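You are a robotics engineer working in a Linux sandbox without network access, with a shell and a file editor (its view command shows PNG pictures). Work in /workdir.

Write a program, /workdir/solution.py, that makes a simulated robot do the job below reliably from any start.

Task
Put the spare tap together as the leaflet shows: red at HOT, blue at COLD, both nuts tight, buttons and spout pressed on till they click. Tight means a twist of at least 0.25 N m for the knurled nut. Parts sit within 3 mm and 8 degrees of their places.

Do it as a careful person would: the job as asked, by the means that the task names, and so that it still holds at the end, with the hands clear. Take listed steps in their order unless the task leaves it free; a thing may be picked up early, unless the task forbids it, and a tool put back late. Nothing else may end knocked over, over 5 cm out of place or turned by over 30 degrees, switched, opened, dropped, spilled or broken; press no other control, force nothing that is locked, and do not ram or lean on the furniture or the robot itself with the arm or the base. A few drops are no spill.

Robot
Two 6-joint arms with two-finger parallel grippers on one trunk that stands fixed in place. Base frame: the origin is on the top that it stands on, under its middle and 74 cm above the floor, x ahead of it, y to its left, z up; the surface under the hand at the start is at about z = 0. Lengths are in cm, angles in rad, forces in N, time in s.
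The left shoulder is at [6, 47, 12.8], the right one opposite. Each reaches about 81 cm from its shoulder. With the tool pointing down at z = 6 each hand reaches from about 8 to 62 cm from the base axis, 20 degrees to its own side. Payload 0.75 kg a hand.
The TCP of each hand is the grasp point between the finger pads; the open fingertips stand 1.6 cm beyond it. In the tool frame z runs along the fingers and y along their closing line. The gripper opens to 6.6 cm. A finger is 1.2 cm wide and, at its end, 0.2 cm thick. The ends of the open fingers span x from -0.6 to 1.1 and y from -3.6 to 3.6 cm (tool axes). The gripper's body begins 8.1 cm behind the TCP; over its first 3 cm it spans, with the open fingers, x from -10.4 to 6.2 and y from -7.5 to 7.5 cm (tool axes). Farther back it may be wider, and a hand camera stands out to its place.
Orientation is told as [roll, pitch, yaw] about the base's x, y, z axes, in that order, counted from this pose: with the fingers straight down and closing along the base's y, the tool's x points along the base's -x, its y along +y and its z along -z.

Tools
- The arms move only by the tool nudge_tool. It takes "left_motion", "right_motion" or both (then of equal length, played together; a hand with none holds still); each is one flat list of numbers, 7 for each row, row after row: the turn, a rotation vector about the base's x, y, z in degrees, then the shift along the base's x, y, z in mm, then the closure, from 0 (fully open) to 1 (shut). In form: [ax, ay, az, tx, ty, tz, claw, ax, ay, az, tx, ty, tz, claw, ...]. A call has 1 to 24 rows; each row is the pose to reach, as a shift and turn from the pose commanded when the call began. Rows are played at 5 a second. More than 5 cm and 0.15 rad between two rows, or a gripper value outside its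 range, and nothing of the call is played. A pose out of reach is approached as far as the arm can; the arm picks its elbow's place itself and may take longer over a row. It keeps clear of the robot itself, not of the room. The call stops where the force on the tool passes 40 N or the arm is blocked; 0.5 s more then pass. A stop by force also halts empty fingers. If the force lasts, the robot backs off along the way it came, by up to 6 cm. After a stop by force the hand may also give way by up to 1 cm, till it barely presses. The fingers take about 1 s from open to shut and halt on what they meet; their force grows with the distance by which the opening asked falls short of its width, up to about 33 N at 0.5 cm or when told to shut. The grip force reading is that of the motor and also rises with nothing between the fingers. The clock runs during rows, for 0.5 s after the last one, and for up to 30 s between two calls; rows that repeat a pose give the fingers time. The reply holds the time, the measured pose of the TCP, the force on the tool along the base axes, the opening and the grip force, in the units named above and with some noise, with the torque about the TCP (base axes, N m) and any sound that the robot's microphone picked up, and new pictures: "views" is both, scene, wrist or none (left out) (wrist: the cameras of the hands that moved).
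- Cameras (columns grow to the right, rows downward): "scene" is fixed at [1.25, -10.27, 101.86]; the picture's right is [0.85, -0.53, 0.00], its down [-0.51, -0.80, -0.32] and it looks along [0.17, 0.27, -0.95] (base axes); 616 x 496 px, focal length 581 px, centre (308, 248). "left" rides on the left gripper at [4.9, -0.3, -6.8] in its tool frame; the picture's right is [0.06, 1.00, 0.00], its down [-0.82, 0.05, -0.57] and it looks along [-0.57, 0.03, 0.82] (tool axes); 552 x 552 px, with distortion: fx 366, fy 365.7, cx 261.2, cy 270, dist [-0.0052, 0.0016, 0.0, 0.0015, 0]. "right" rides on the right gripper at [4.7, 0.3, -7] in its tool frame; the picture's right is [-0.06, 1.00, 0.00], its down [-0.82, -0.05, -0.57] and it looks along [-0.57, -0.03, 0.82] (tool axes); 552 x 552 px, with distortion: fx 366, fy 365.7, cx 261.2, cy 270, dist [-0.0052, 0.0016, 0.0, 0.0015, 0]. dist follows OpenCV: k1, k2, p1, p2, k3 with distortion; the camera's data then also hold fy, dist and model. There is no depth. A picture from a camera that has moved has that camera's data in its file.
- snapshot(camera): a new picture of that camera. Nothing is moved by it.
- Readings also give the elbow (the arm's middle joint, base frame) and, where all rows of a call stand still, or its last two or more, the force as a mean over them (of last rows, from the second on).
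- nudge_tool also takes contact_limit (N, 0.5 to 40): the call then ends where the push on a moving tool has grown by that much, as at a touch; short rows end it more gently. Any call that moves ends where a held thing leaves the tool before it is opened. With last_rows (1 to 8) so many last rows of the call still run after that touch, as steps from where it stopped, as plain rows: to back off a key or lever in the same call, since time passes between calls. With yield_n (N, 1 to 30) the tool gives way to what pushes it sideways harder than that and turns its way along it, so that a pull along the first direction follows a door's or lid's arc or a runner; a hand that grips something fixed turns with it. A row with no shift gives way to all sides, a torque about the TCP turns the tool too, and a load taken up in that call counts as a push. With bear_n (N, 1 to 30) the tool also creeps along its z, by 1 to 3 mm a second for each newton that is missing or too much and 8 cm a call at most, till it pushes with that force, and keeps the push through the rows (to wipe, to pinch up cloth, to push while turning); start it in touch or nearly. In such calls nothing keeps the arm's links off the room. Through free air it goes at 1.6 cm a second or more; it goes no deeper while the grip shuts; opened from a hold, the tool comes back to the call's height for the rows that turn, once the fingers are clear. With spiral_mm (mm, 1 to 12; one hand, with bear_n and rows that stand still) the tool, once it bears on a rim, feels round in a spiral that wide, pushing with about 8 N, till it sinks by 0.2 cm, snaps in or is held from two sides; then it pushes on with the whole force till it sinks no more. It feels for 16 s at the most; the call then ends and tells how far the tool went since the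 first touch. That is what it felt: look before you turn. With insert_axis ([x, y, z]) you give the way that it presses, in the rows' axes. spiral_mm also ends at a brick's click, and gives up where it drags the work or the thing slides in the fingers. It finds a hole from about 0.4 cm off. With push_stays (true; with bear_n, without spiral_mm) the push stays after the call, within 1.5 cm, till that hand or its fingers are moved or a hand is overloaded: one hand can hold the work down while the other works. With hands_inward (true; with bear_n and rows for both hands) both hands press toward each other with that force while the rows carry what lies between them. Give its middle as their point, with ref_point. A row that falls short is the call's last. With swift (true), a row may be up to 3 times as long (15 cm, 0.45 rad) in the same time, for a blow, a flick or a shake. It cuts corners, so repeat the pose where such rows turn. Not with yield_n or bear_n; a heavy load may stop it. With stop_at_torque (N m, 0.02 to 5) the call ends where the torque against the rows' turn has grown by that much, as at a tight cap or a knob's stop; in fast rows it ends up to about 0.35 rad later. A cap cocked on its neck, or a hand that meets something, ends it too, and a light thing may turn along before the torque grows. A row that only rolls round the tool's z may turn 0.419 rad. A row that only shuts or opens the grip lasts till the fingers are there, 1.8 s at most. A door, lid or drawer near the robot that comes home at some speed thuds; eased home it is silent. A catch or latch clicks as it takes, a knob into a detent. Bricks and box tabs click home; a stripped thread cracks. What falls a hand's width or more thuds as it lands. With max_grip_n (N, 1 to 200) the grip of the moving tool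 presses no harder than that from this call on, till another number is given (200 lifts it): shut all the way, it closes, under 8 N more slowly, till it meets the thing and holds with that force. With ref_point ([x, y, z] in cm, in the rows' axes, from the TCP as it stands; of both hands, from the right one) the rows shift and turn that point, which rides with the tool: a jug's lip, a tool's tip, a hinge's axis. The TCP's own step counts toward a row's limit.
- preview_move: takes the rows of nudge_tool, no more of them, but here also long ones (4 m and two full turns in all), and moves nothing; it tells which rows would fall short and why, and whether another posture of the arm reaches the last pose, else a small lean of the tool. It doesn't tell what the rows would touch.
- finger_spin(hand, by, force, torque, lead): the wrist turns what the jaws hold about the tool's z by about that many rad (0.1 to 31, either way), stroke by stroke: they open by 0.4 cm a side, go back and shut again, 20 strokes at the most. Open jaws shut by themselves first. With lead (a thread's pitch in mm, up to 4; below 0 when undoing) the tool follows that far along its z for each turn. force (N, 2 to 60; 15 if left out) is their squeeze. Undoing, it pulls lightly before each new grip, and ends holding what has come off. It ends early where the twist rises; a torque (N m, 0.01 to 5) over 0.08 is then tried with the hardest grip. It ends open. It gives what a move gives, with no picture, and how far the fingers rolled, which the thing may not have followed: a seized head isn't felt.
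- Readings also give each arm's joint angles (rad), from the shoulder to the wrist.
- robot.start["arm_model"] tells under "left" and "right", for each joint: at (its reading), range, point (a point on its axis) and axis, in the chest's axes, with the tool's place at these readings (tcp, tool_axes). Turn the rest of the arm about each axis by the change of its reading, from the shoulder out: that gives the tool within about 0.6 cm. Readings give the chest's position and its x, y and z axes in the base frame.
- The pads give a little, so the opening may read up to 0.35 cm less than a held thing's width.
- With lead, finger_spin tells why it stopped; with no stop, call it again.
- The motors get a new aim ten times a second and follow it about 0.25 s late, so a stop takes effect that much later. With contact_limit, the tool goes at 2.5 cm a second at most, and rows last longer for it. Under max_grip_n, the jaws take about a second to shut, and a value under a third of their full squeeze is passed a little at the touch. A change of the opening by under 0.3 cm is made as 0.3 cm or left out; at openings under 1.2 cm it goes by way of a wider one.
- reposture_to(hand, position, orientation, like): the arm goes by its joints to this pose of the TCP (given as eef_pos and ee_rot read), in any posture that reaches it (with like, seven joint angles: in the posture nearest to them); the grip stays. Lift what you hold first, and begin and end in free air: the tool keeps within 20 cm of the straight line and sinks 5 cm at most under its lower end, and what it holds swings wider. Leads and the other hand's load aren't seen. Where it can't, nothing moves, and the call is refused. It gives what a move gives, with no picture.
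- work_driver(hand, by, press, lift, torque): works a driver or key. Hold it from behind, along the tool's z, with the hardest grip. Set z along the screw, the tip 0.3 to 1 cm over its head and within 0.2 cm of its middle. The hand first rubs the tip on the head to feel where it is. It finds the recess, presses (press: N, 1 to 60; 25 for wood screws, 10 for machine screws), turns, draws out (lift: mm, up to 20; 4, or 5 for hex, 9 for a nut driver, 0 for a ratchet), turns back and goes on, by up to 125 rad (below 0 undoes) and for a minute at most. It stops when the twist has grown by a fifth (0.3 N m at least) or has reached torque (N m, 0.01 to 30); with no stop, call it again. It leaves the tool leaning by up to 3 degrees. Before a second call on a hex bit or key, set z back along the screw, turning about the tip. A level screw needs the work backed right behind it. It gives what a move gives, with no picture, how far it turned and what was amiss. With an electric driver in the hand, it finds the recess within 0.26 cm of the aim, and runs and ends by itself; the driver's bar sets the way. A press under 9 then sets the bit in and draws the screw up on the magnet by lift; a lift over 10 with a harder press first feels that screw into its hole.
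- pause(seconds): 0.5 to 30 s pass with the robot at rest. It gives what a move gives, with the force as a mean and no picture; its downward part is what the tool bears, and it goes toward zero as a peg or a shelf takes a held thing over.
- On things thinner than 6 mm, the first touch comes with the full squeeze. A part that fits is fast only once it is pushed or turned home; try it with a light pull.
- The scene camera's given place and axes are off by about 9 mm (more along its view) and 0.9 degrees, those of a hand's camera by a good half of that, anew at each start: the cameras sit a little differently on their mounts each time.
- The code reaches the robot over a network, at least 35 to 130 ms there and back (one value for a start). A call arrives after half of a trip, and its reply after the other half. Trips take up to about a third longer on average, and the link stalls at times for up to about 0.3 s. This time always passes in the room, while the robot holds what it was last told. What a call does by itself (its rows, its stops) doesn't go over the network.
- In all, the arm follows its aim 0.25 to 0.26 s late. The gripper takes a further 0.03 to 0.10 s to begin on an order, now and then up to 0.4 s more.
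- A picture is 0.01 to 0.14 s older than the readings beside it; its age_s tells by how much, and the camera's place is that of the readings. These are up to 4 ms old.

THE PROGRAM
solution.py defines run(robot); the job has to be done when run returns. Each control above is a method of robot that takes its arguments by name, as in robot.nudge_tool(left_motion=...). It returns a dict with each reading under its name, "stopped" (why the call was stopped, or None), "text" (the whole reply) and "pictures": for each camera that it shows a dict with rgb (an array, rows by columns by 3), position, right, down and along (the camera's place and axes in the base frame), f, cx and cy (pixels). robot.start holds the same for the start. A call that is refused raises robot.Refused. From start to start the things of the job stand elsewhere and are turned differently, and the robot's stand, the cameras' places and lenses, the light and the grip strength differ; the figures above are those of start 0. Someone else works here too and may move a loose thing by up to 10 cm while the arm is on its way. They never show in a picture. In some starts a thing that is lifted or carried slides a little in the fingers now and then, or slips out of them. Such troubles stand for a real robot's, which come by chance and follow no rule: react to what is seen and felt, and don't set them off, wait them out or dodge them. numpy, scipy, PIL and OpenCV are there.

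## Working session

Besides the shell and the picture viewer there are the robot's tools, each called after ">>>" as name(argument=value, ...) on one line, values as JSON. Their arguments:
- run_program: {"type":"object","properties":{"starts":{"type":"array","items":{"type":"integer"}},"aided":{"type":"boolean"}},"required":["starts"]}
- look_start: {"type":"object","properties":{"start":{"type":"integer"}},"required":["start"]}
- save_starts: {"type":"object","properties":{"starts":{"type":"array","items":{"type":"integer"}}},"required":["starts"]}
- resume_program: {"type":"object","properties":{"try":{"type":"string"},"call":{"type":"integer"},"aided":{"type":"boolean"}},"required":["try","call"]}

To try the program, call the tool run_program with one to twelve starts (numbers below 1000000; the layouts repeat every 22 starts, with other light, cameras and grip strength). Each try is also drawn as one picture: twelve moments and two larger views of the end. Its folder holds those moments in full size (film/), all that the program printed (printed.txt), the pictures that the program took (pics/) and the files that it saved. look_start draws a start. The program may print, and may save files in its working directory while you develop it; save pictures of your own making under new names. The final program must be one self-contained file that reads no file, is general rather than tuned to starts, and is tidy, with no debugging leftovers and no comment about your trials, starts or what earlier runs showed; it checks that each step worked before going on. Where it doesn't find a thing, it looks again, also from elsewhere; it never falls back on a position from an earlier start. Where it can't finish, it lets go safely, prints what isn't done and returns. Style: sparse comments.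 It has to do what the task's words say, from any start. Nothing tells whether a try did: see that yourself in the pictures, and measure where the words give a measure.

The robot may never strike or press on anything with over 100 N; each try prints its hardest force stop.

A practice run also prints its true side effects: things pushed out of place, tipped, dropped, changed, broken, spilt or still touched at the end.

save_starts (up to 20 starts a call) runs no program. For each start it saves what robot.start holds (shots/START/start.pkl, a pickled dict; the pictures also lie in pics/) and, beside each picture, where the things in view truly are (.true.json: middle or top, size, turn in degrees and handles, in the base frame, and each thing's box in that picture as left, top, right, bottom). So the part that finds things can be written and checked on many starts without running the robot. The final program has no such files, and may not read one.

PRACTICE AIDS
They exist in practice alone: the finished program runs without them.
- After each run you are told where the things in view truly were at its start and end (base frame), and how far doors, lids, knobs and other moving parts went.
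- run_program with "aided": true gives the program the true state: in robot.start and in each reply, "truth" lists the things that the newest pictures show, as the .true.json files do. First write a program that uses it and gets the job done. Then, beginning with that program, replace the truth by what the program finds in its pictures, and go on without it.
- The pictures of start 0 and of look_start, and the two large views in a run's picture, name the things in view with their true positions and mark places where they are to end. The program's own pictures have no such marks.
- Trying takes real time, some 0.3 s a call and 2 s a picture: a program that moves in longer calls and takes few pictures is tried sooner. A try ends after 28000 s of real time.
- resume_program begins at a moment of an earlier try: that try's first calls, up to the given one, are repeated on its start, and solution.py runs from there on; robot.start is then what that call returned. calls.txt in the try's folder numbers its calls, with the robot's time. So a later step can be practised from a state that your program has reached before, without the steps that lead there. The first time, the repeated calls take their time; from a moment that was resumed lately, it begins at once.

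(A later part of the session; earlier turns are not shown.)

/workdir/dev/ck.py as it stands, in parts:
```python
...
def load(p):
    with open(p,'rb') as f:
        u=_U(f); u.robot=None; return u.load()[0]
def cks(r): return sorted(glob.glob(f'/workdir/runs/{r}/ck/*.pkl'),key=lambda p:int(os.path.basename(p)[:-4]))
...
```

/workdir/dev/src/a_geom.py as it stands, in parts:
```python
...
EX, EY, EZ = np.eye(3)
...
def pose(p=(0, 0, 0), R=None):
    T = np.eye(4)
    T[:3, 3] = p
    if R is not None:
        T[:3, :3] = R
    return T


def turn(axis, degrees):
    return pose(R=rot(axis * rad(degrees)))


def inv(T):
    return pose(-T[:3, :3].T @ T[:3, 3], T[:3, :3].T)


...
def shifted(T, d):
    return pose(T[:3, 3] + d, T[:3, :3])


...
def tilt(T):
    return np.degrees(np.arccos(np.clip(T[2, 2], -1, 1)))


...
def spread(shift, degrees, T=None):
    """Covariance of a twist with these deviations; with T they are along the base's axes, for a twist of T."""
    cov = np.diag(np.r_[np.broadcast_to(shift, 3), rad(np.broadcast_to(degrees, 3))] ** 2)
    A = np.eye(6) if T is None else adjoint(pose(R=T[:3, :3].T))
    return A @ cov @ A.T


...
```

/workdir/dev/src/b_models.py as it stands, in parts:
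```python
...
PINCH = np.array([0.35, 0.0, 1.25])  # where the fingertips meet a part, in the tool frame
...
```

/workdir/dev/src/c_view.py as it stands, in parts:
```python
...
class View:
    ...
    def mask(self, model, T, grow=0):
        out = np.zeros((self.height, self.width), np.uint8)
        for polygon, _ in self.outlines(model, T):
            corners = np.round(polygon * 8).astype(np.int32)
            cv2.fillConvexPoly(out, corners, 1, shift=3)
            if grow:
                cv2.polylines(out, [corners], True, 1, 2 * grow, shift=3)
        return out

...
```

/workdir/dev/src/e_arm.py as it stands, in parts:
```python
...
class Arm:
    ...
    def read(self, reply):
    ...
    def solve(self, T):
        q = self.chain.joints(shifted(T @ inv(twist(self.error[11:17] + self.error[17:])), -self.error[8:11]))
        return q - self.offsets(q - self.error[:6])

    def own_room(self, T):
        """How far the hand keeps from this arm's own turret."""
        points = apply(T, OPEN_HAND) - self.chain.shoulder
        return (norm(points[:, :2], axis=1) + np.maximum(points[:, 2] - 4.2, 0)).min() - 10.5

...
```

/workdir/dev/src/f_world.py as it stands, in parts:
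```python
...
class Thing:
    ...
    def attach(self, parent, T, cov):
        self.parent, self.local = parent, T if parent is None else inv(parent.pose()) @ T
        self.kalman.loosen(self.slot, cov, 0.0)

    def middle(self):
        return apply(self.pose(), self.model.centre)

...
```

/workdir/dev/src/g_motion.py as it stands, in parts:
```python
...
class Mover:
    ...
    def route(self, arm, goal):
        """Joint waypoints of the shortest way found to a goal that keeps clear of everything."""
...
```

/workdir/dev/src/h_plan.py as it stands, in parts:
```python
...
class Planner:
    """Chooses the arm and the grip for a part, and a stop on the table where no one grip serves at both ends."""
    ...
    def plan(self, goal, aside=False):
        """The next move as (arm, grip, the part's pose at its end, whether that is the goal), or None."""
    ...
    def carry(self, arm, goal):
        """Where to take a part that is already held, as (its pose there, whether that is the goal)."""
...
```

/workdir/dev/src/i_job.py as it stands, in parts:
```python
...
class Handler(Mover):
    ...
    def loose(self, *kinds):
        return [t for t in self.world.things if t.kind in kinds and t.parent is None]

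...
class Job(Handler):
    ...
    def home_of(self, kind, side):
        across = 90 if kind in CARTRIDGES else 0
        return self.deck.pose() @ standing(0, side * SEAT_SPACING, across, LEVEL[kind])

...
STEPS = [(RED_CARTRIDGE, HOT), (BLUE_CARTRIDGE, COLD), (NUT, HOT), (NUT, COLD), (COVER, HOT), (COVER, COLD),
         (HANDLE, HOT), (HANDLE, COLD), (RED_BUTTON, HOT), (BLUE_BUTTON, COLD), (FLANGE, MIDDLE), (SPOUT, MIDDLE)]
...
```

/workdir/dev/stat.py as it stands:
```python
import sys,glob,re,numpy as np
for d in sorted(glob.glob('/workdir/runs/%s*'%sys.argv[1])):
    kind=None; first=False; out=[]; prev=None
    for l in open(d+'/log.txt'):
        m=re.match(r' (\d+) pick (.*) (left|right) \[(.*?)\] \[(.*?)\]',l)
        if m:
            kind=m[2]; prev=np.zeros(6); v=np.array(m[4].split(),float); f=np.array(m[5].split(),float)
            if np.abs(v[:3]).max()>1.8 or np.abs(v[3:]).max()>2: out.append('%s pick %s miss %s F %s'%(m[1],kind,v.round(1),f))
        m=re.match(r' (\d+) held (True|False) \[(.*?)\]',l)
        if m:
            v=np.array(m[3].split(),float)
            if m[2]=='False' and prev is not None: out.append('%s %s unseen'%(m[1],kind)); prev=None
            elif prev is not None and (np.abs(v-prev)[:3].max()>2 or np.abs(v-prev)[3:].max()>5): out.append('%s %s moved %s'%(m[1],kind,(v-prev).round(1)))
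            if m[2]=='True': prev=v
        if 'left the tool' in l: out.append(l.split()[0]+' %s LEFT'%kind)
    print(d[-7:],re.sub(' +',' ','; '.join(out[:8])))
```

```bash
cd /workdir; awk '($1=="~"?$2:$1)>=205 && ($1=="~"?$2:$1)<=276' /tmp/mock10/log.txt | grep -vE "saw|try|no fit|lower " | sed 's/  */ /g' | cut -c1-200 | head -40; grep route /tmp/mock10/log.txt | cut -c1-150 | sed 's/np.int32//g' | head -50 | tail -22
```

```text
 215 lowered nut [-0.36 -0.45 -0.19 -0.02 0.2 -0.04] [ 0. 0. 13.66]
~ 216 right LOOK [29.98 5.11 7.52]
 216 held True [-0.33 -0.02 -0.55 -0.16 -0.13 -0.02] 3.7636363636363637 q 0.95
~ 221 right LOOK [29.46 3.96 17.3 ]
 221 placed nut True [ 0.07 0.4 0.14 -0.14 0. 0. ]
~ 221 right route [0, np.int32(1)] leeway 0 0 [ 22.83 -50.27 26.5 ]
~ 222 left route [0, np.int32(1)] leeway 0 0 [29.91 4.99 12.7 ]
~ 224 left LOOK [29.91 4.97 12.85]
~ 226 left adjust [ 0.07 0.29 -4.68 0.09 0.07 0.01] want [ 0. 0. 16.16 0. -22.08 0. ] got [ -0.02 -0.98 15.58 0. -22.66 0.23] lag [ 3.28 -0.81 -0.28 3.86 5.19 6.83] [0. 0. 0.]
~ 227 left adjust [-0.03 0.47 -0.7 0.49 0.3 0.02] want [0. 0. 1.65 0. 0. 0. ] got [ 0.05 -0.39 1.76 0.12 0.87 -0.01] lag [ 3.33 -1.2 0.06 3.97 6.06 6.82] [0. 0. 0.]
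 228 nut grip 3.681818181818182 [-0.02 10.05 7.21]
 229 turned 0.17 0.0 [ 0.01 10. 7.21] [0. 0. 0.27] 3.681818181818182
 230 turned 2.90 0.0 [0.02 9.99 7.22] [0. 0. 0.26] 3.681818181818182
~ 234 left adjust [ 0.38 -0.47 0.32 -0.23 -0.09 0.06] want [ 0. 0. -1.77 0. 0. -1.12] got [ 0.16 -0.42 -1.11 -0.11 -0.71 0.23] lag [ 3.45 0.72 13.52 4.1 -7.59 8.22] [0. 0. 0.]
 235 nut grip 3.681818181818182 [-0.01 10.05 7.12]
 236 turned 0.17 0.0 [0.03 9.97 7.11] [0. 0. 0.] 3.681818181818182
 237 turned 2.90 0.0 [0.06 9.93 7.11] [0. 0. 0.] 3.681818181818182
 241 nut grip 3.681818181818182 [-0.01 10.04 7.05]
 242 turned 0.17 0.0 [0.02 9.99 7.05] [0. 0. 0.] 3.681818181818182
 243 turned 2.90 0.0 [0.04 9.96 7.04] [0. 0. 0.] 3.681818181818182
~ 247 left adjust [-0.13 0.5 -1.51 0.06 0.02 0.07] want [ 0. 3.15 0. 0. 1.17 -1.3 ] got [-0.01 5.03 0.03 0.27 1.63 -2.19] lag [ 3.51 0.28 -0.19 3.73 -7.46 6.4 ] [0. 0. 0.]
 248 nut grip 3.681818181818182 [-0.01 10.06 6.81]
 249 turned 0.17 0.4 [ 0.01 10. 6.81] [0. 0. 0.] 3.681818181818182
 268 twists [0.0, np.float64(0.4), np.float64(0.4), np.float64(0.4), np.float64(0.4), np.float64(0.4), np.float64(0.4), np.float64(0.4), np.float64(0.4), np.float64(0.4), np.float64(0.4), np.float64(0
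~ 273 left adjust [-0.28 0.67 -6.47 0.68 0.42 -0.04] want [ 0. 0. 22.44 0. -28.82 0. ] got [ 0.05 0.73 21.98 -0.42 -29.41 0.44] lag [ 3.37 40.06 0.03 3.72 5.44 6.36] [0. 0. 0.]
 274 nut grip 3.5181818181818185 [-0.01 10.04 6.89]
 274 TROUBLE the nut was not gripped
~ 276 left route [0, np.int32(3), np.int32(1)] leeway 0 2 [29.91 4.99 12.7 ]
~ 54 left route [0, (1)] leeway 0 0 [15.58  9.38 26.53]
~ 57 left route [0, (1)] leeway 0 0 [48.75 37.31 25.73]
~ 59 left route [0, (1)] leeway 0 0 [23.08 49.92 26.48]
~ 60 right route [0, (1)] leeway 0 0 [ 48.71 -37.09  28.62]
~ 62 right route [0, (1)] leeway 0 0 [ 17.7  -24.6   28.98]
~ 65 right route [0, (1)] leeway 0 0 [ 15.41 -38.22  25.72]
~ 67 right route [0, (1)] leeway 0 0 [ 36.75 -10.84  25.38]
~ 69 right route [0, (1)] leeway 0 0 [ 22.86 -50.25  26.52]
~ 70 left route [0, (1)] leeway 0 0 [14.97 40.89 27.31]
~ 72 left route [0, (1)] leeway 0 0 [34.7  22.97 30.09]
~ 74 left route [0, (1)] leeway 0 0 [34.71  7.78 29.24]
~ 77 left route [0, (1)] leeway 0 0 [23.09 49.92 26.48]
~ 79 right route [0, (1)] leeway 0 0 [ 47.12 -26.26  30.56]
~ 81 right route [0, (1)] leeway 0 0 [ 25.57 -26.11  28.02]
~ 84 right route [0, (1)] leeway 0 0 [ 22.86 -50.26  26.49]
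~ 86 left route [0, (1)] leeway 0 0 [49.71 39.61 29.3 ]
~ 88 left route [0, (1)] leeway 0 0 [16.07 28.59 28.35]
~ 91 left route [0, (1)] leeway 0 0 [38.46 42.21 30.84]
~ 93 left route [0, (1)] leeway 0 0 [23.09 49.91 26.48]
~ 94 right route [0, (1)] leeway 0 0 [ 49.27 -36.98  27.39]
~ 96 right route [0, (1)] leeway 0 0 [  5.47 -18.24  28.5 ]
~ 98 right route [0, (1)] leeway 0 0 [ 22.86 -50.26  26.49]
```

```bash
cd /workdir; cat > dev/t13.py <<'E'
exec(open('/workdir/dev/ck.py').read())
import time
def fix(j):
    for a in j.arms: a.bias=np.zeros(6); a.held_well=True
    for t in j.world.things: t.quality=0
    return j
for r,k in (('49',-1),('50',-1),('54',-1)):
    j=fix(load(cks('017_start'+r)[k])); kind,side=STEPS[len(j.placed)]
    for th in j.loose(kind):
        t=time.time(); P=Planner(j,th); p=P.plan(j.home_of(kind,side)); print(r,kind.name,th.middle(),p and (p[0].hand,p[1].lean,p[2][:3,3],p[3]),'%.1f'%(time.time()-t))
        if p:
            arm,g,end,_=p; T=th.pose()@g.T; print('  own',arm.own_room(T)); arm.gap=g.width; arm.q=arm.solve(shifted(T,4.5*EZ)); th.attach(arm,arm.pose()@inv(g.T),spread(.1,1)); arm.held=th; arm.grip=g
            t=time.time(); path=j.route(arm,arm.solve(shifted(end@g.T,(9 if p[3] else 4)*EZ))); print('  route',[arm.pose(q)[:3,3] for q in path],'%.1f'%(time.time()-t))
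            t=time.time(); print('  carry',Planner(j,th).carry(arm,None)[0][:3,3],'%.1f'%(time.time()-t))
            for sw in (40,-40,80,-80):
                L=th.local; th.local=pose(PINCH)@turn(EY,sw)@pose(-PINCH)@L; t=time.time()
                try: e=Planner(j,th).carry(arm,None)[0]; print('  swung',sw,e[:3,3],tilt(e),'%.1f'%(time.time()-t))
                except Trouble as x: print('  swung',sw,x,'%.1f'%(time.time()-t))
                th.local=L
            break
E
python dev/t13.py
```

```text
49 spout [ 28.17 -34.47   2.06] ('right', 90, array([11.58, -9.43,  2.19]), False) 1.2
  own 3.7540280636684873
  route [array([ 23.18, -27.23,  14.5 ]), array([ 15.68, -10.53,   7.44])] 0.1
  carry [18.24  1.28  2.19] 0.1
  swung 40 [10.91 -7.66  2.19] 89.99999999998434 0.1
  swung -40 [ 14.16 -12.19   2.19] 89.99999999998434 0.1
  swung 80 [  5.33 -12.92   1.95] 75.00000000001101 0.1
  swung -80 [ 21.61 -19.58   6.66] 119.99999999992627 0.2
50 spout [ 26.03 -21.84   2.05] ('right', 90, array([  2.58, -19.93,   2.19]), False) 1.0
  own 14.450690816023336
  route [array([ 21.21, -20.16,  10.77]), array([  6.68, -21.03,   7.44])] 0.0
  carry [17.11  0.97  2.19] 0.2
  swung 40 [ 8.58 -9.43  2.19] 89.99999999998434 0.1
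  swung -40 [ 11.16 -12.19   2.19] 89.99999999998434 0.1
  swung 80 [  2.33 -12.92   1.95] 75.00000000000772 0.1
  swung -80 [ 18.61 -19.58   6.66] 119.9999999999329 0.2
54 handle [0.26 9.78 1.05] ('left', 26, array([  9. , -10.5,   0. ]), False) 0.9
  own 16.686968776439326
  route [array([ 1.16, 12.8 , 13.47]), array([16.42, 15.32, 12.82]), array([25.65, -2.59, 22.86]), array([  9.75, -10.07,   6.27])] 1.1
  carry [  9.  -10.5   0. ] 0.2
  swung 40 [  9.  -10.5   0. ] 0.0 0.2
  swung -40 [  9.45 -10.24   0.58] 29.999999999871864 0.4
  swung 80 [  9.  -10.5   0. ] 0.0 0.1
  swung -80 [  9.85 -10.01   1.83] 69.99999999969579 0.4
```

>>> run_program(starts=[58,59,60,61,62,63,64,65,48,53,49,54])

```text
start 58: the program ran to its end; ended at 1050 s after 683 calls; force stops 0; side effects: none; picture: runs/019_start58/film.png
truly, at the start (base frame, cm): red cartridge middle [26.5, 11.5, 3.2], turned 85.0 degrees; valve cover middle [53.7, 46.0, 1.7], turned -140.0 degrees; square handle middle [30.0, 43.0, 1.1], turned -93.0 degrees; blue cartridge middle [20.3, 30.1, 3.2], turned -63.0 degrees; valve cover middle [31.1, 25.2, 1.7], turned -14.0 degrees; square handle middle [28.4, 33.9, 1.1], turned 71.0 degrees; spout flange middle [23.9, -25.3, 0.7], turned -64.0 degrees; knurled nut middle [15.4, 5.9, 0.8], turned 10.0 degrees; red button middle [15.6, 28.1, 0.6], turned 57.0 degrees; knurled nut middle [14.6, -14.3, 0.8], turned 66.0 degrees; blue button middle [18.1, 37.0, 0.6], turned 77.0 degrees; tap spout middle [30.1, -8.5, 2.1], turned 93.0 degrees; cartridge stand middle [21.5, 12.0, 0.7], turned -90.0 degrees; spout stand middle [37.8, -22.0, 1.7], turned -90.0 degrees; leaflet middle [56.5, 15.1, 13.3], turned -99.0 degrees
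truly, at the end (base frame, cm): valve cover middle [35.1, 15.1, 5.7], turned 90.0 degrees; square handle middle [35.0, -5.0, 8.8], turned 0.0 degrees; valve cover middle [34.9, -5.1, 5.7], turned 90.0 degrees; square handle middle [35.1, 14.9, 8.8], turned 0.0 degrees; spout flange middle [35.1, 5.0, 4.7], turned -180.0 degrees; red button middle [35.0, 15.0, 10.6], turned 32.0 degrees; blue button middle [34.9, -5.0, 10.6], turned -162.0 degrees; tap spout middle [30.0, 5.0, 10.8], turned -90.0 degrees; spout stand middle [37.8, -22.0, 1.7], turned -90.0 degrees

start 59: the program ran to its end; ended at 1209 s after 744 calls; force stops 0; side effects: none; picture: runs/019_start59/film.png
truly, at the start (base frame, cm): red cartridge middle [34.9, 25.5, 3.2], turned -131.0 degrees; valve cover middle [51.2, 36.4, 1.7], turned 119.0 degrees; square handle middle [23.8, 23.3, 1.1], turned 29.0 degrees; blue cartridge middle [49.4, -4.2, 3.2], turned -157.0 degrees; valve cover middle [48.2, 11.1, 1.7], turned -123.0 degrees; square handle middle [25.8, 42.5, 1.1], turned -151.0 degrees; spout flange middle [32.1, -6.5, 0.7], turned 178.0 degrees; knurled nut middle [21.9, 1.4, 0.8], turned 90.0 degrees; red button middle [19.8, 15.8, 0.6], turned 57.0 degrees; knurled nut middle [22.1, -15.0, 0.8], turned 58.0 degrees; blue button middle [30.8, 31.0, 0.6], turned -51.0 degrees; tap spout middle [47.1, -23.3, 6.5], turned -119.0 degrees; cartridge stand middle [26.5, 12.0, 0.7], turned -90.0 degrees; spout stand middle [49.7, -24.8, 1.7], turned -119.0 degrees; leaflet middle [64.6, 5.4, 13.3], turned -91.0 degrees
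truly, at the end (base frame, cm): valve cover middle [40.0, -5.1, 5.7], turned 90.0 degrees; square handle middle [40.0, 15.0, 8.8], turned 0.0 degrees; valve cover middle [40.0, 14.9, 5.7], turned 180.0 degrees; square handle middle [40.0, -5.0, 8.8], turned -90.0 degrees; spout flange middle [40.0, 4.9, 4.7], turned -180.0 degrees; red button middle [40.0, 15.0, 10.6], turned 68.0 degrees; blue button middle [39.9, -5.0, 10.6], turned 11.0 degrees; tap spout middle [35.0, 4.9, 10.8], turned -89.0 degrees; spout stand middle [49.3, -24.8, 1.7], turned -120.0 degrees

start 60: the program ran to its end; ended at 1221 s after 788 calls; force stops 0; side effects: none; picture: runs/019_start60/film.png
truly, at the start (base frame, cm): red cartridge middle [24.0, -7.9, 3.2], turned -22.0 degrees; valve cover middle [18.2, 14.8, 1.7], turned 59.0 degrees; square handle middle [34.0, 18.2, 1.1], turned -72.0 degrees; blue cartridge middle [46.5, -8.2, 3.2], turned 83.0 degrees; valve cover middle [40.4, 27.8, 1.7], turned 11.0 degrees; square handle middle [48.4, 14.7, 1.1], turned -6.0 degrees; spout flange middle [30.8, -23.8, 0.7], turned 105.0 degrees; knurled nut middle [20.0, 4.7, 0.8], turned 96.0 degrees; red button middle [26.9, 18.5, 0.6], turned -99.0 degrees; knurled nut middle [14.4, -12.1, 0.8], turned 101.0 degrees; blue button middle [29.0, 32.1, 0.6], turned 11.0 degrees; tap spout middle [43.8, -28.1, 2.8], turned 58.0 degrees; spout stand middle [42.8, -32.0, 1.7], turned -90.0 degrees; leaflet middle [64.5, -6.9, 13.3], turned -90.0 degrees; cartridge stand middle [26.5, 2.0, 0.7], turned -90.0 degrees
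truly, at the end (base frame, cm): valve cover middle [39.9, -15.1, 5.7], turned 90.0 degrees; square handle middle [40.0, -15.0, 8.8], turned -90.0 degrees; valve cover middle [40.0, 5.0, 5.7], turned -90.0 degrees; square handle middle [40.0, 5.0, 8.8], turned -1.0 degrees; spout flange middle [40.0, -4.9, 4.7], turned -90.0 degrees; red button middle [40.0, 5.1, 10.6], turned -94.0 degrees; blue button middle [40.0, -15.0, 10.6], turned -37.0 degrees; tap spout middle [35.0, -5.0, 10.8], turned -90.0 degrees; spout stand middle [42.8, -32.0, 1.7], turned -90.0 degrees

start 61: the program ran to its end; ended at 1333 s after 826 calls; force stops 0; side effects: none; picture: runs/019_start61/film.png
truly, at the start (base frame, cm): red cartridge middle [28.2, -1.5, 3.2], turned 127.0 degrees; valve cover middle [29.8, 33.1, 1.7], turned -30.0 degrees; square handle middle [49.5, 21.6, 1.1], turned 62.0 degrees; blue cartridge middle [42.9, 2.6, 3.2], turned 29.0 degrees; valve cover middle [30.7, 21.9, 1.7], turned -94.0 degrees; square handle middle [12.4, 10.9, 1.1], turned 69.0 degrees; spout flange middle [11.8, -20.7, 0.7], turned 40.0 degrees; knurled nut middle [24.2, -7.4, 0.8], turned 15.0 degrees; red button middle [26.0, 11.0, 0.6], turned 105.0 degrees; knurled nut middle [21.9, -21.8, 0.8], turned -147.0 degrees; blue button middle [20.3, 29.9, 0.6], turned -113.0 degrees; tap spout middle [23.7, -34.7, 2.1], turned 15.0 degrees; spout stand middle [33.8, -35.4, 1.7], turned -93.0 degrees; cartridge stand middle [21.5, 2.0, 0.7], turned -90.0 degrees; leaflet middle [61.5, -8.6, 13.3], turned -90.0 degrees
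truly, at the end (base frame, cm): valve cover middle [35.0, -15.0, 5.7], turned 90.0 degrees; square handle middle [34.9, 5.0, 8.8], turned -90.0 degrees; valve cover middle [35.1, 5.0, 5.7], turned -180.0 degrees; square handle middle [35.0, -15.0, 8.8], turned 180.0 degrees; spout flange middle [34.9, -4.9, 4.7], turned 90.0 degrees; red button middle [35.0, 5.0, 10.6], turned 41.0 degrees; blue button middle [35.1, -15.0, 10.6], turned -82.0 degrees; tap spout middle [30.0, -5.0, 10.8], turned -90.0 degrees; spout stand middle [33.8, -35.4, 1.7], turned -93.0 degrees

start 62: the program ran to its end; ended at 1353 s after 835 calls; force stops 0; side effects: none; picture: runs/019_start62/film.png
truly, at the start (base frame, cm): red cartridge middle [44.2, 1.0, 3.2], turned -78.0 degrees; valve cover middle [36.1, 28.2, 1.7], turned -125.0 degrees; square handle middle [34.3, 18.8, 1.1], turned 54.0 degrees; blue cartridge middle [43.5, -14.3, 3.2], turned 120.0 degrees; valve cover middle [44.1, -7.2, 1.7], turned -111.0 degrees; square handle middle [3.4, 12.8, 1.1], turned 11.0 degrees; spout flange middle [8.7, -3.1, 0.7], turned 180.0 degrees; knurled nut middle [25.7, -13.4, 0.8], turned 67.0 degrees; red button middle [27.5, 9.9, 0.6], turned -73.0 degrees; knurled nut middle [16.8, -11.8, 0.8], turned 154.0 degrees; blue button middle [23.3, 18.4, 0.6], turned 179.0 degrees; tap spout middle [43.2, -40.2, 2.1], turned 101.0 degrees; cartridge stand middle [21.5, 2.0, 0.7], turned -90.0 degrees; spout stand middle [45.8, -33.4, 1.7], turned -108.0 degrees; leaflet middle [59.5, 6.1, 13.3], turned -91.0 degrees
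truly, at the end (base frame, cm): valve cover middle [35.1, -15.0, 5.7], turned 0.0 degrees; square handle middle [35.1, 5.0, 8.8], turned 0.0 degrees; valve cover middle [35.0, 5.1, 5.7], turned 0.0 degrees; square handle middle [35.0, -14.9, 8.8], turned 0.0 degrees; spout flange middle [35.0, -5.0, 4.7], turned 0.0 degrees; red button middle [35.0, 5.1, 10.6], turned 45.0 degrees; blue button middle [35.0, -14.9, 10.6], turned -152.0 degrees; tap spout middle [30.0, -5.0, 10.8], turned -90.0 degrees; spout stand middle [45.8, -33.4, 1.7], turned -108.0 degrees

start 63: the program ran to its end; ended at 1185 s after 755 calls; force stops 0; side effects: none; picture: runs/019_start63/film.png
truly, at the start (base frame, cm): red cartridge middle [47.0, 17.3, 3.2], turned 104.0 degrees; valve cover middle [45.6, 24.8, 1.7], turned 151.0 degrees; square handle middle [34.6, 39.6, 1.1], turned 124.0 degrees; blue cartridge middle [23.0, 26.0, 3.2], turned -171.0 degrees; valve cover middle [55.8, 39.4, 1.7], turned 177.0 degrees; square handle middle [23.9, 37.5, 1.1], turned -164.0 degrees; spout flange middle [25.5, -14.0, 0.7], turned 137.0 degrees; knurled nut middle [33.4, -3.8, 0.8], turned 1.0 degrees; red button middle [29.3, 24.0, 0.6], turned -70.0 degrees; knurled nut middle [16.1, -16.4, 0.8], turned 81.0 degrees; blue button middle [41.6, 35.2, 0.6], turned -166.0 degrees; tap spout middle [31.6, -32.7, 2.1], turned 128.0 degrees; cartridge stand middle [26.5, 12.0, 0.7], turned -90.0 degrees; spout stand middle [27.6, -25.8, 1.7], turned -78.0 degrees; leaflet middle [63.7, -0.6, 13.3], turned -89.0 degrees
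truly, at the end (base frame, cm): valve cover middle [40.0, 15.0, 5.7], turned -90.0 degrees; square handle middle [40.0, 15.0, 8.8], turned 180.0 degrees; valve cover middle [40.0, -5.0, 5.7], turned 180.0 degrees; square handle middle [39.9, -4.9, 8.8], turned -90.0 degrees; spout flange middle [40.1, 5.0, 4.7], turned 180.0 degrees; red button middle [40.0, 15.1, 10.6], turned -13.0 degrees; blue button middle [40.0, -5.0, 10.6], turned -131.0 degrees; tap spout middle [35.0, 5.0, 10.8], turned -90.0 degrees; spout stand middle [27.6, -25.8, 1.7], turned -78.0 degrees

start 64: the program ran to its end; ended at 1286 s after 819 calls; force stops 0; side effects: none; picture: runs/019_start64/film.png
truly, at the start (base frame, cm): red cartridge middle [32.1, -8.1, 3.2], turned 61.0 degrees; valve cover middle [50.1, 0.3, 1.7], turned 179.0 degrees; square handle middle [28.2, 30.4, 1.1], turned -85.0 degrees; blue cartridge middle [12.4, -4.8, 3.2], turned -115.0 degrees; valve cover middle [65.0, 43.7, 1.7], turned -115.0 degrees; square handle middle [30.0, 53.0, 1.1], turned 161.0 degrees; spout flange middle [13.5, 7.4, 0.7], turned 31.0 degrees; knurled nut middle [23.3, 4.6, 0.8], turned 103.0 degrees; red button middle [22.5, 35.3, 0.6], turned -154.0 degrees; knurled nut middle [23.6, -12.5, 0.8], turned -59.0 degrees; tap spout middle [36.3, -22.6, 2.1], turned 116.0 degrees; cartridge stand middle [26.5, 17.0, 0.7], turned -90.0 degrees; spout stand middle [42.7, -17.0, 1.7], turned -90.0 degrees; leaflet middle [65.4, 10.6, 13.3], turned -90.0 degrees
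truly, at the end (base frame, cm): valve cover middle [40.0, 19.9, 5.7], turned 180.0 degrees; square handle middle [40.1, 20.0, 8.8], turned -91.0 degrees; valve cover middle [40.0, 0.0, 5.7], turned 180.0 degrees; square handle middle [40.0, 0.1, 8.8], turned -90.0 degrees; spout flange middle [40.0, 10.0, 4.7], turned -1.0 degrees; red button middle [40.0, 20.0, 10.6], turned -177.0 degrees; blue button middle [40.0, 0.0, 10.6], turned 65.0 degrees; tap spout middle [35.0, 10.0, 10.8], turned -90.0 degrees; cartridge stand middle [26.5, 17.0, 0.7], turned -90.0 degrees

start 65: the program ran to its end; ended at 1236 s after 752 calls; force stops 0; side effects: none; picture: runs/019_start65/film.png
truly, at the start (base frame, cm): red cartridge middle [35.7, 4.2, 3.2], turned -70.0 degrees; valve cover middle [46.6, 39.7, 1.7], turned -60.0 degrees; square handle middle [13.8, 21.3, 1.1], turned 8.0 degrees; valve cover middle [36.5, 36.7, 1.7], turned 18.0 degrees; square handle middle [32.6, 22.3, 1.1], turned -48.0 degrees; spout flange middle [16.3, -34.3, 0.7], turned -65.0 degrees; knurled nut middle [18.4, -11.1, 0.8], turned 170.0 degrees; red button middle [26.0, 19.4, 0.6], turned 172.0 degrees; knurled nut middle [35.8, -20.3, 0.8], turned 36.0 degrees; tap spout middle [38.3, -36.1, 2.7], turned -62.0 degrees; leaflet middle [54.2, 7.0, 13.3], turned -89.0 degrees; spout stand middle [31.3, -31.7, 1.7], turned -63.0 degrees; cartridge stand middle [16.5, 7.0, 0.7], turned -90.0 degrees
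truly, at the end (base frame, cm): valve cover middle [30.1, -10.1, 5.7], turned -90.0 degrees; square handle middle [30.0, -10.0, 8.8], turned 180.0 degrees; valve cover middle [30.0, 10.0, 5.7], turned -90.0 degrees; square handle middle [30.0, 10.0, 8.8], turned -90.0 degrees; spout flange middle [30.0, 0.1, 4.7], turned 90.0 degrees; red button middle [30.0, 10.1, 10.6], turned 28.0 degrees; blue button middle [30.0, -10.0, 10.6], turned 51.0 degrees; tap spout middle [25.0, 0.0, 10.8], turned -90.0 degrees; spout stand middle [29.3, -31.4, 1.7], turned -55.0 degrees

start 48: the program ran to its end; ended at 1175 s after 753 calls; force stops 0; side effects: none; picture: runs/019_start48/film.png
truly, at the start (base frame, cm): red cartridge middle [27.6, 3.3, 3.2], turned -70.0 degrees; valve cover middle [42.4, -3.1, 1.7], turned -90.0 degrees; square handle middle [29.7, 29.6, 1.1], turned 101.0 degrees; blue cartridge middle [19.6, -7.1, 3.2], turned -122.0 degrees; valve cover middle [42.3, 21.4, 1.7], turned -168.0 degrees; square handle middle [8.2, 24.4, 1.1], turned 29.0 degrees; spout flange middle [11.7, -17.9, 0.7], turned 169.0 degrees; knurled nut middle [11.3, -3.3, 0.8], turned 15.0 degrees; red button middle [16.1, 21.3, 0.6], turned -54.0 degrees; knurled nut middle [20.6, -13.3, 0.8], turned -173.0 degrees; blue button middle [21.6, 17.3, 0.6], turned 47.0 degrees; tap spout middle [29.1, -29.0, 2.1], turned 59.0 degrees; cartridge stand middle [21.5, 7.0, 0.7], turned -90.0 degrees; spout stand middle [37.8, -27.0, 1.7], turned -90.0 degrees; leaflet middle [60.0, -0.5, 13.3], turned -94.0 degrees
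truly, at the end (base frame, cm): valve cover middle [35.1, -10.0, 5.7], turned -180.0 degrees; square handle middle [35.0, 10.0, 8.8], turned 90.0 degrees; valve cover middle [34.9, 10.0, 5.7], turned -180.0 degrees; square handle middle [35.1, -10.0, 8.8], turned 180.0 degrees; spout flange middle [35.0, 0.0, 4.7], turned -180.0 degrees; red button middle [35.0, 10.0, 10.6], turned -49.0 degrees; blue button middle [35.1, -10.0, 10.6], turned -40.0 degrees; tap spout middle [30.0, 0.0, 10.8], turned -90.0 degrees; spout stand middle [37.8, -27.0, 1.7], turned -90.0 degrees

start 53: the program ran to its end; ended at 1301 s after 804 calls; force stops 0; side effects: none; picture: runs/019_start53/film.png
truly, at the start (base frame, cm): red cartridge middle [29.7, -12.3, 3.2], turned 94.0 degrees; valve cover middle [28.4, 27.4, 1.7], turned -113.0 degrees; square handle middle [20.2, 32.5, 1.1], turned 73.0 degrees; blue cartridge middle [51.7, 6.8, 3.2], turned -104.0 degrees; valve cover middle [48.5, 49.4, 1.7], turned 22.0 degrees; square handle middle [33.8, 44.7, 1.1], turned 10.0 degrees; spout flange middle [26.5, -23.4, 0.7], turned -17.0 degrees; knurled nut middle [11.4, 11.2, 0.8], turned -60.0 degrees; red button middle [32.9, 18.8, 0.6], turned -94.0 degrees; knurled nut middle [17.6, -4.4, 0.8], turned 52.0 degrees; blue button middle [20.0, 26.9, 0.6], turned -112.0 degrees; tap spout middle [45.0, -12.3, 2.6], turned 20.0 degrees; cartridge stand middle [26.5, 17.0, 0.7], turned -90.0 degrees; spout stand middle [42.7, -17.0, 1.7], turned -90.0 degrees; leaflet middle [65.4, 21.2, 13.3], turned -91.0 degrees
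truly, at the end (base frame, cm): valve cover middle [40.1, 19.9, 5.7], turned 0.0 degrees; square handle middle [40.1, 20.0, 8.8], turned 90.0 degrees; valve cover middle [40.0, -0.1, 5.7], turned 90.0 degrees; square handle middle [40.0, 0.0, 8.8], turned 90.0 degrees; spout flange middle [40.0, 10.0, 4.7], turned 90.0 degrees; red button middle [40.0, 20.0, 10.6], turned -130.0 degrees; blue button middle [40.0, 0.0, 10.6], turned 95.0 degrees; tap spout middle [45.0, -12.3, 2.6], turned 20.0 degrees; cartridge stand middle [26.5, 17.0, 0.7], turned -90.0 degrees
Stopped because no grip was found for the spout. Not done: spout

start 49: the program ran to its end; ended at 1191 s after 753 calls; force stops 0; side effects: none; picture: runs/019_start49/film.png
truly, at the start (base frame, cm): red cartridge middle [42.6, 10.0, 3.2], turned 49.0 degrees; valve cover middle [27.7, 30.5, 1.7], turned 95.0 degrees; square handle middle [21.8, 43.4, 1.1], turned 2.0 degrees; blue cartridge middle [28.8, 5.9, 3.2], turned 22.0 degrees; valve cover middle [38.6, 25.1, 1.7], turned 145.0 degrees; square handle middle [41.9, 38.6, 1.1], turned 75.0 degrees; spout flange middle [21.4, -19.8, 0.7], turned -130.0 degrees; knurled nut middle [12.3, 13.7, 0.8], turned -142.0 degrees; red button middle [18.8, 21.8, 0.6], turned 6.0 degrees; knurled nut middle [21.8, -8.8, 0.8], turned 133.0 degrees; blue button middle [13.9, 21.0, 0.6], turned 102.0 degrees; tap spout middle [27.8, -34.7, 2.1], turned 91.0 degrees; spout stand middle [37.7, -22.0, 1.7], turned -90.0 degrees; cartridge stand middle [21.5, 12.0, 0.7], turned -90.0 degrees; leaflet middle [60.4, 6.0, 13.3], turned -87.0 degrees
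truly, at the end (base frame, cm): valve cover middle [35.0, -5.0, 5.7], turned 180.0 degrees; square handle middle [34.9, -5.0, 8.8], turned 90.0 degrees; valve cover middle [35.0, 15.0, 5.7], turned 0.0 degrees; square handle middle [35.0, 15.0, 8.8], turned 0.0 degrees; spout flange middle [35.1, 5.1, 4.7], turned 90.0 degrees; red button middle [35.0, 15.0, 10.6], turned 0.0 degrees; blue button middle [35.0, -5.0, 10.6], turned -45.0 degrees; tap spout middle [30.0, 5.0, 10.8], turned -90.0 degrees; spout stand middle [37.7, -22.0, 1.7], turned -90.0 degrees

start 54: the program ran to its end; ended at 1255 s after 808 calls; force stops 0; side effects: none; picture: runs/019_start54/film.png
truly, at the start (base frame, cm): red cartridge middle [42.1, 1.2, 3.2], turned 91.0 degrees; valve cover middle [26.4, 35.2, 1.7], turned -92.0 degrees; square handle middle [36.1, 12.8, 1.1], turned 78.0 degrees; blue cartridge middle [19.4, 21.5, 3.2], turned -143.0 degrees; valve cover middle [42.3, 25.3, 1.7], turned 11.0 degrees; square handle middle [0.0, 9.8, 1.1], turned -40.0 degrees; spout flange middle [38.7, -24.8, 0.7], turned -78.0 degrees; knurled nut middle [19.5, -12.3, 0.8], turned 78.0 degrees; red button middle [23.0, 15.6, 0.6], turned -41.0 degrees; knurled nut middle [19.4, -19.1, 0.8], turned 129.0 degrees; blue button middle [27.9, 16.8, 0.6], turned 70.0 degrees; tap spout middle [28.2, -42.2, 2.1], turned 102.0 degrees; spout stand middle [28.8, -33.8, 1.7], turned -95.0 degrees; leaflet middle [55.7, -0.8, 13.3], turned -90.0 degrees; cartridge stand middle [16.5, 2.0, 0.7], turned -90.0 degrees
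truly, at the end (base frame, cm): valve cover middle [30.0, -15.0, 5.7], turned 0.0 degrees; square handle middle [30.0, 4.9, 8.8], turned -90.0 degrees; valve cover middle [30.1, 4.9, 5.7], turned 180.0 degrees; square handle middle [30.0, -15.0, 8.8], turned 0.0 degrees; spout flange middle [30.1, -5.0, 4.7], turned 90.0 degrees; red button middle [30.0, 5.0, 10.6], turned -33.0 degrees; blue button middle [30.0, -15.0, 10.6], turned -166.0 degrees; tap spout middle [25.0, -5.0, 10.8], turned -90.0 degrees; spout stand middle [28.8, -33.8, 1.7], turned -95.0 degrees
```

```bash
cd /workdir; ls; ls runs | tail -20; wc -l dev/src/*.py; cat dev/N; python dev/stat.py 019
```

```text
dev
pics
runs
shots
solution.py
start0
017_start50
017_start51
017_start52
017_start54
017_start55
017_start56
017_start57
018_start49
019_start48
019_start49
019_start53
019_start54
019_start58
019_start59
019_start60
019_start61
019_start62
019_start63
019_start64
019_start65
   203 dev/src/a_geom.py
   133 dev/src/b_models.py
   280 dev/src/c_view.py
    60 dev/src/d_kin.py
   275 dev/src/e_arm.py
   290 dev/src/f_world.py
   195 dev/src/g_motion.py
   139 dev/src/h_plan.py
   434 dev/src/i_job.py
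  2009 total
12
start48 421 cover moved [-3.8 -0.2 4.1 -0. 0. 0.1]; 424 cover moved [ 3.8 0.2 -3.9 0.1 0.7 -0. ]; 446 cover moved [-3.7 -0.2 3.8 -0.4 0.2 0. ]; 465 handle moved [-3. -0.1 -1. 0.6 6. -0. ]; 468 handle moved [ 3.3 0.1 -1.5 -0. -7.2 -0.1]; 691 spout moved [-0.2 0.1 -3.2 0.3 -4.2 0.4]
start49 70 red cartridge moved [ 2.2 -0.1 -4. -0.2 -2.2 -0.2]; 165 nut moved [-3.6 -0. 0.2 -0.1 7. -0.5]; 680 spout moved [ 0.5 -0.8 7.6 -0.4 6.6 -0.4]
start53 78 red cartridge moved [ 4.4 -0.8 -9.5 0.2 0.7 0.2]; 93 red cartridge moved [ 1.5 -0.3 -6.9 1. 2.2 -0.8]; 122 red cartridge moved [-1.5 0.2 3.3 0.3 -1.1 -0.7]; 125 red cartridge moved [ 1.7 -0.3 -3.8 0.1 -1.8 -0.8]; 138 red cartridge moved [-3.8 -0.3 9.6 0. 1.6 -0.6]
start54 465 cover moved [-4.6 -0.2 5.2 0.2 -0.1 0.2]; 468 cover moved [ 3.1 -0.6 -2.9 -1.1 -2.3 -1. ]; 497 cover moved [-2.2 0.4 1.5 0.4 -0.1 0.4]; 524 handle moved [-1.9 -0. -3.7 -0.3 18.3 -0.4]; 527 handle moved [ 1.1 -0. 3.8 0.2 -18.6 0.3]; 568 handle moved [ 1.2 0. -2.4 -0.2 0.1 -0.2]; 589 handle moved [-3. -0. -1.2 0.1 6.6 -0.1]
start58 346 cover unseen; 392 pick cover miss [-2.1 -0.8 -0.7 -0.3 -0.6 -0.2] F [-2.5 2.8 0.3]
start59 186 nut moved [-2.2 -0. -1.8 0.1 0.8 0. ]
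start60 60 red cartridge moved [-1.6 -0. -2.4 -0.1 -0.9 -0.2]; 676 flange moved [-2.6 0.3 1.1 -0.5 4.7 -0.6]; 697 pick spout miss [ 0.6 -0. 3.4 0.5 0.7 0. ] F [-2.6 -2.4 0.7]; 712 spout moved [ 0.4 0.2 -2.3 -0.2 0.1 0.1]
start61 88 blue cartridge moved [ 0.3 -0. -2.2 -0.1 -0.4 -0.1]; 484 handle moved [-4. 1. -0.1 1.2 7.4 1. ]; 487 handle moved [ 3.3 0.5 -1.3 -1.8 -8.2 -0.6]; 527 pick handle miss [ 0.8 -0.3 4.4 0.2 0.3 -0. ] F [-0.6 -4.3 1.2]; 708 flange moved [-2.6 0.3 1.2 -1.4 4.3 -1. ]
start62 289 nut moved [ 2.5 0.3 -1.7 0.7 -7.3 0.5]; 373 pick cover miss [ 0.8 -2.2 -0.3 0.5 0.2 0.3] F [1.1 1.2 1.8]; 575 handle moved [-3.5 0.2 -0.3 -0.8 6.1 -0.2]; 578 handle moved [ 2.8 -0.2 -1. 0.8 -6.3 0.4]; 757 spout moved [ 1.1 -1. 6.8 -0.5 8. -0.2]; 760 spout moved [-0.9 0.7 -7.9 0.1 -7.7 0. ]; 785 spout moved [ 1.5 0.1 0.5 0.7 -27.7 -0.2]; 790 spout moved [ 0.7 -0. 0.6 0.5 -5.5 0.7]
start63 119 blue cartridge unseen
start64 366 pick cover miss [ 1.8 -0.7 2.9 0.4 0.1 0. ] F [-6.9 4.8 -0.8]; 682 spout moved [ 0.6 -0.3 4.6 0.1 10. 0.3]; 710 spout moved [ 0.9 -0.3 3.2 0.4 1.7 -0.2]; 713 spout unseen
start65 162 pick nut miss [ 1.6 -0.1 3.1 -0.2 0.4 -0.3] F [-0.8 5. 0.7]; 670 spout unseen
```

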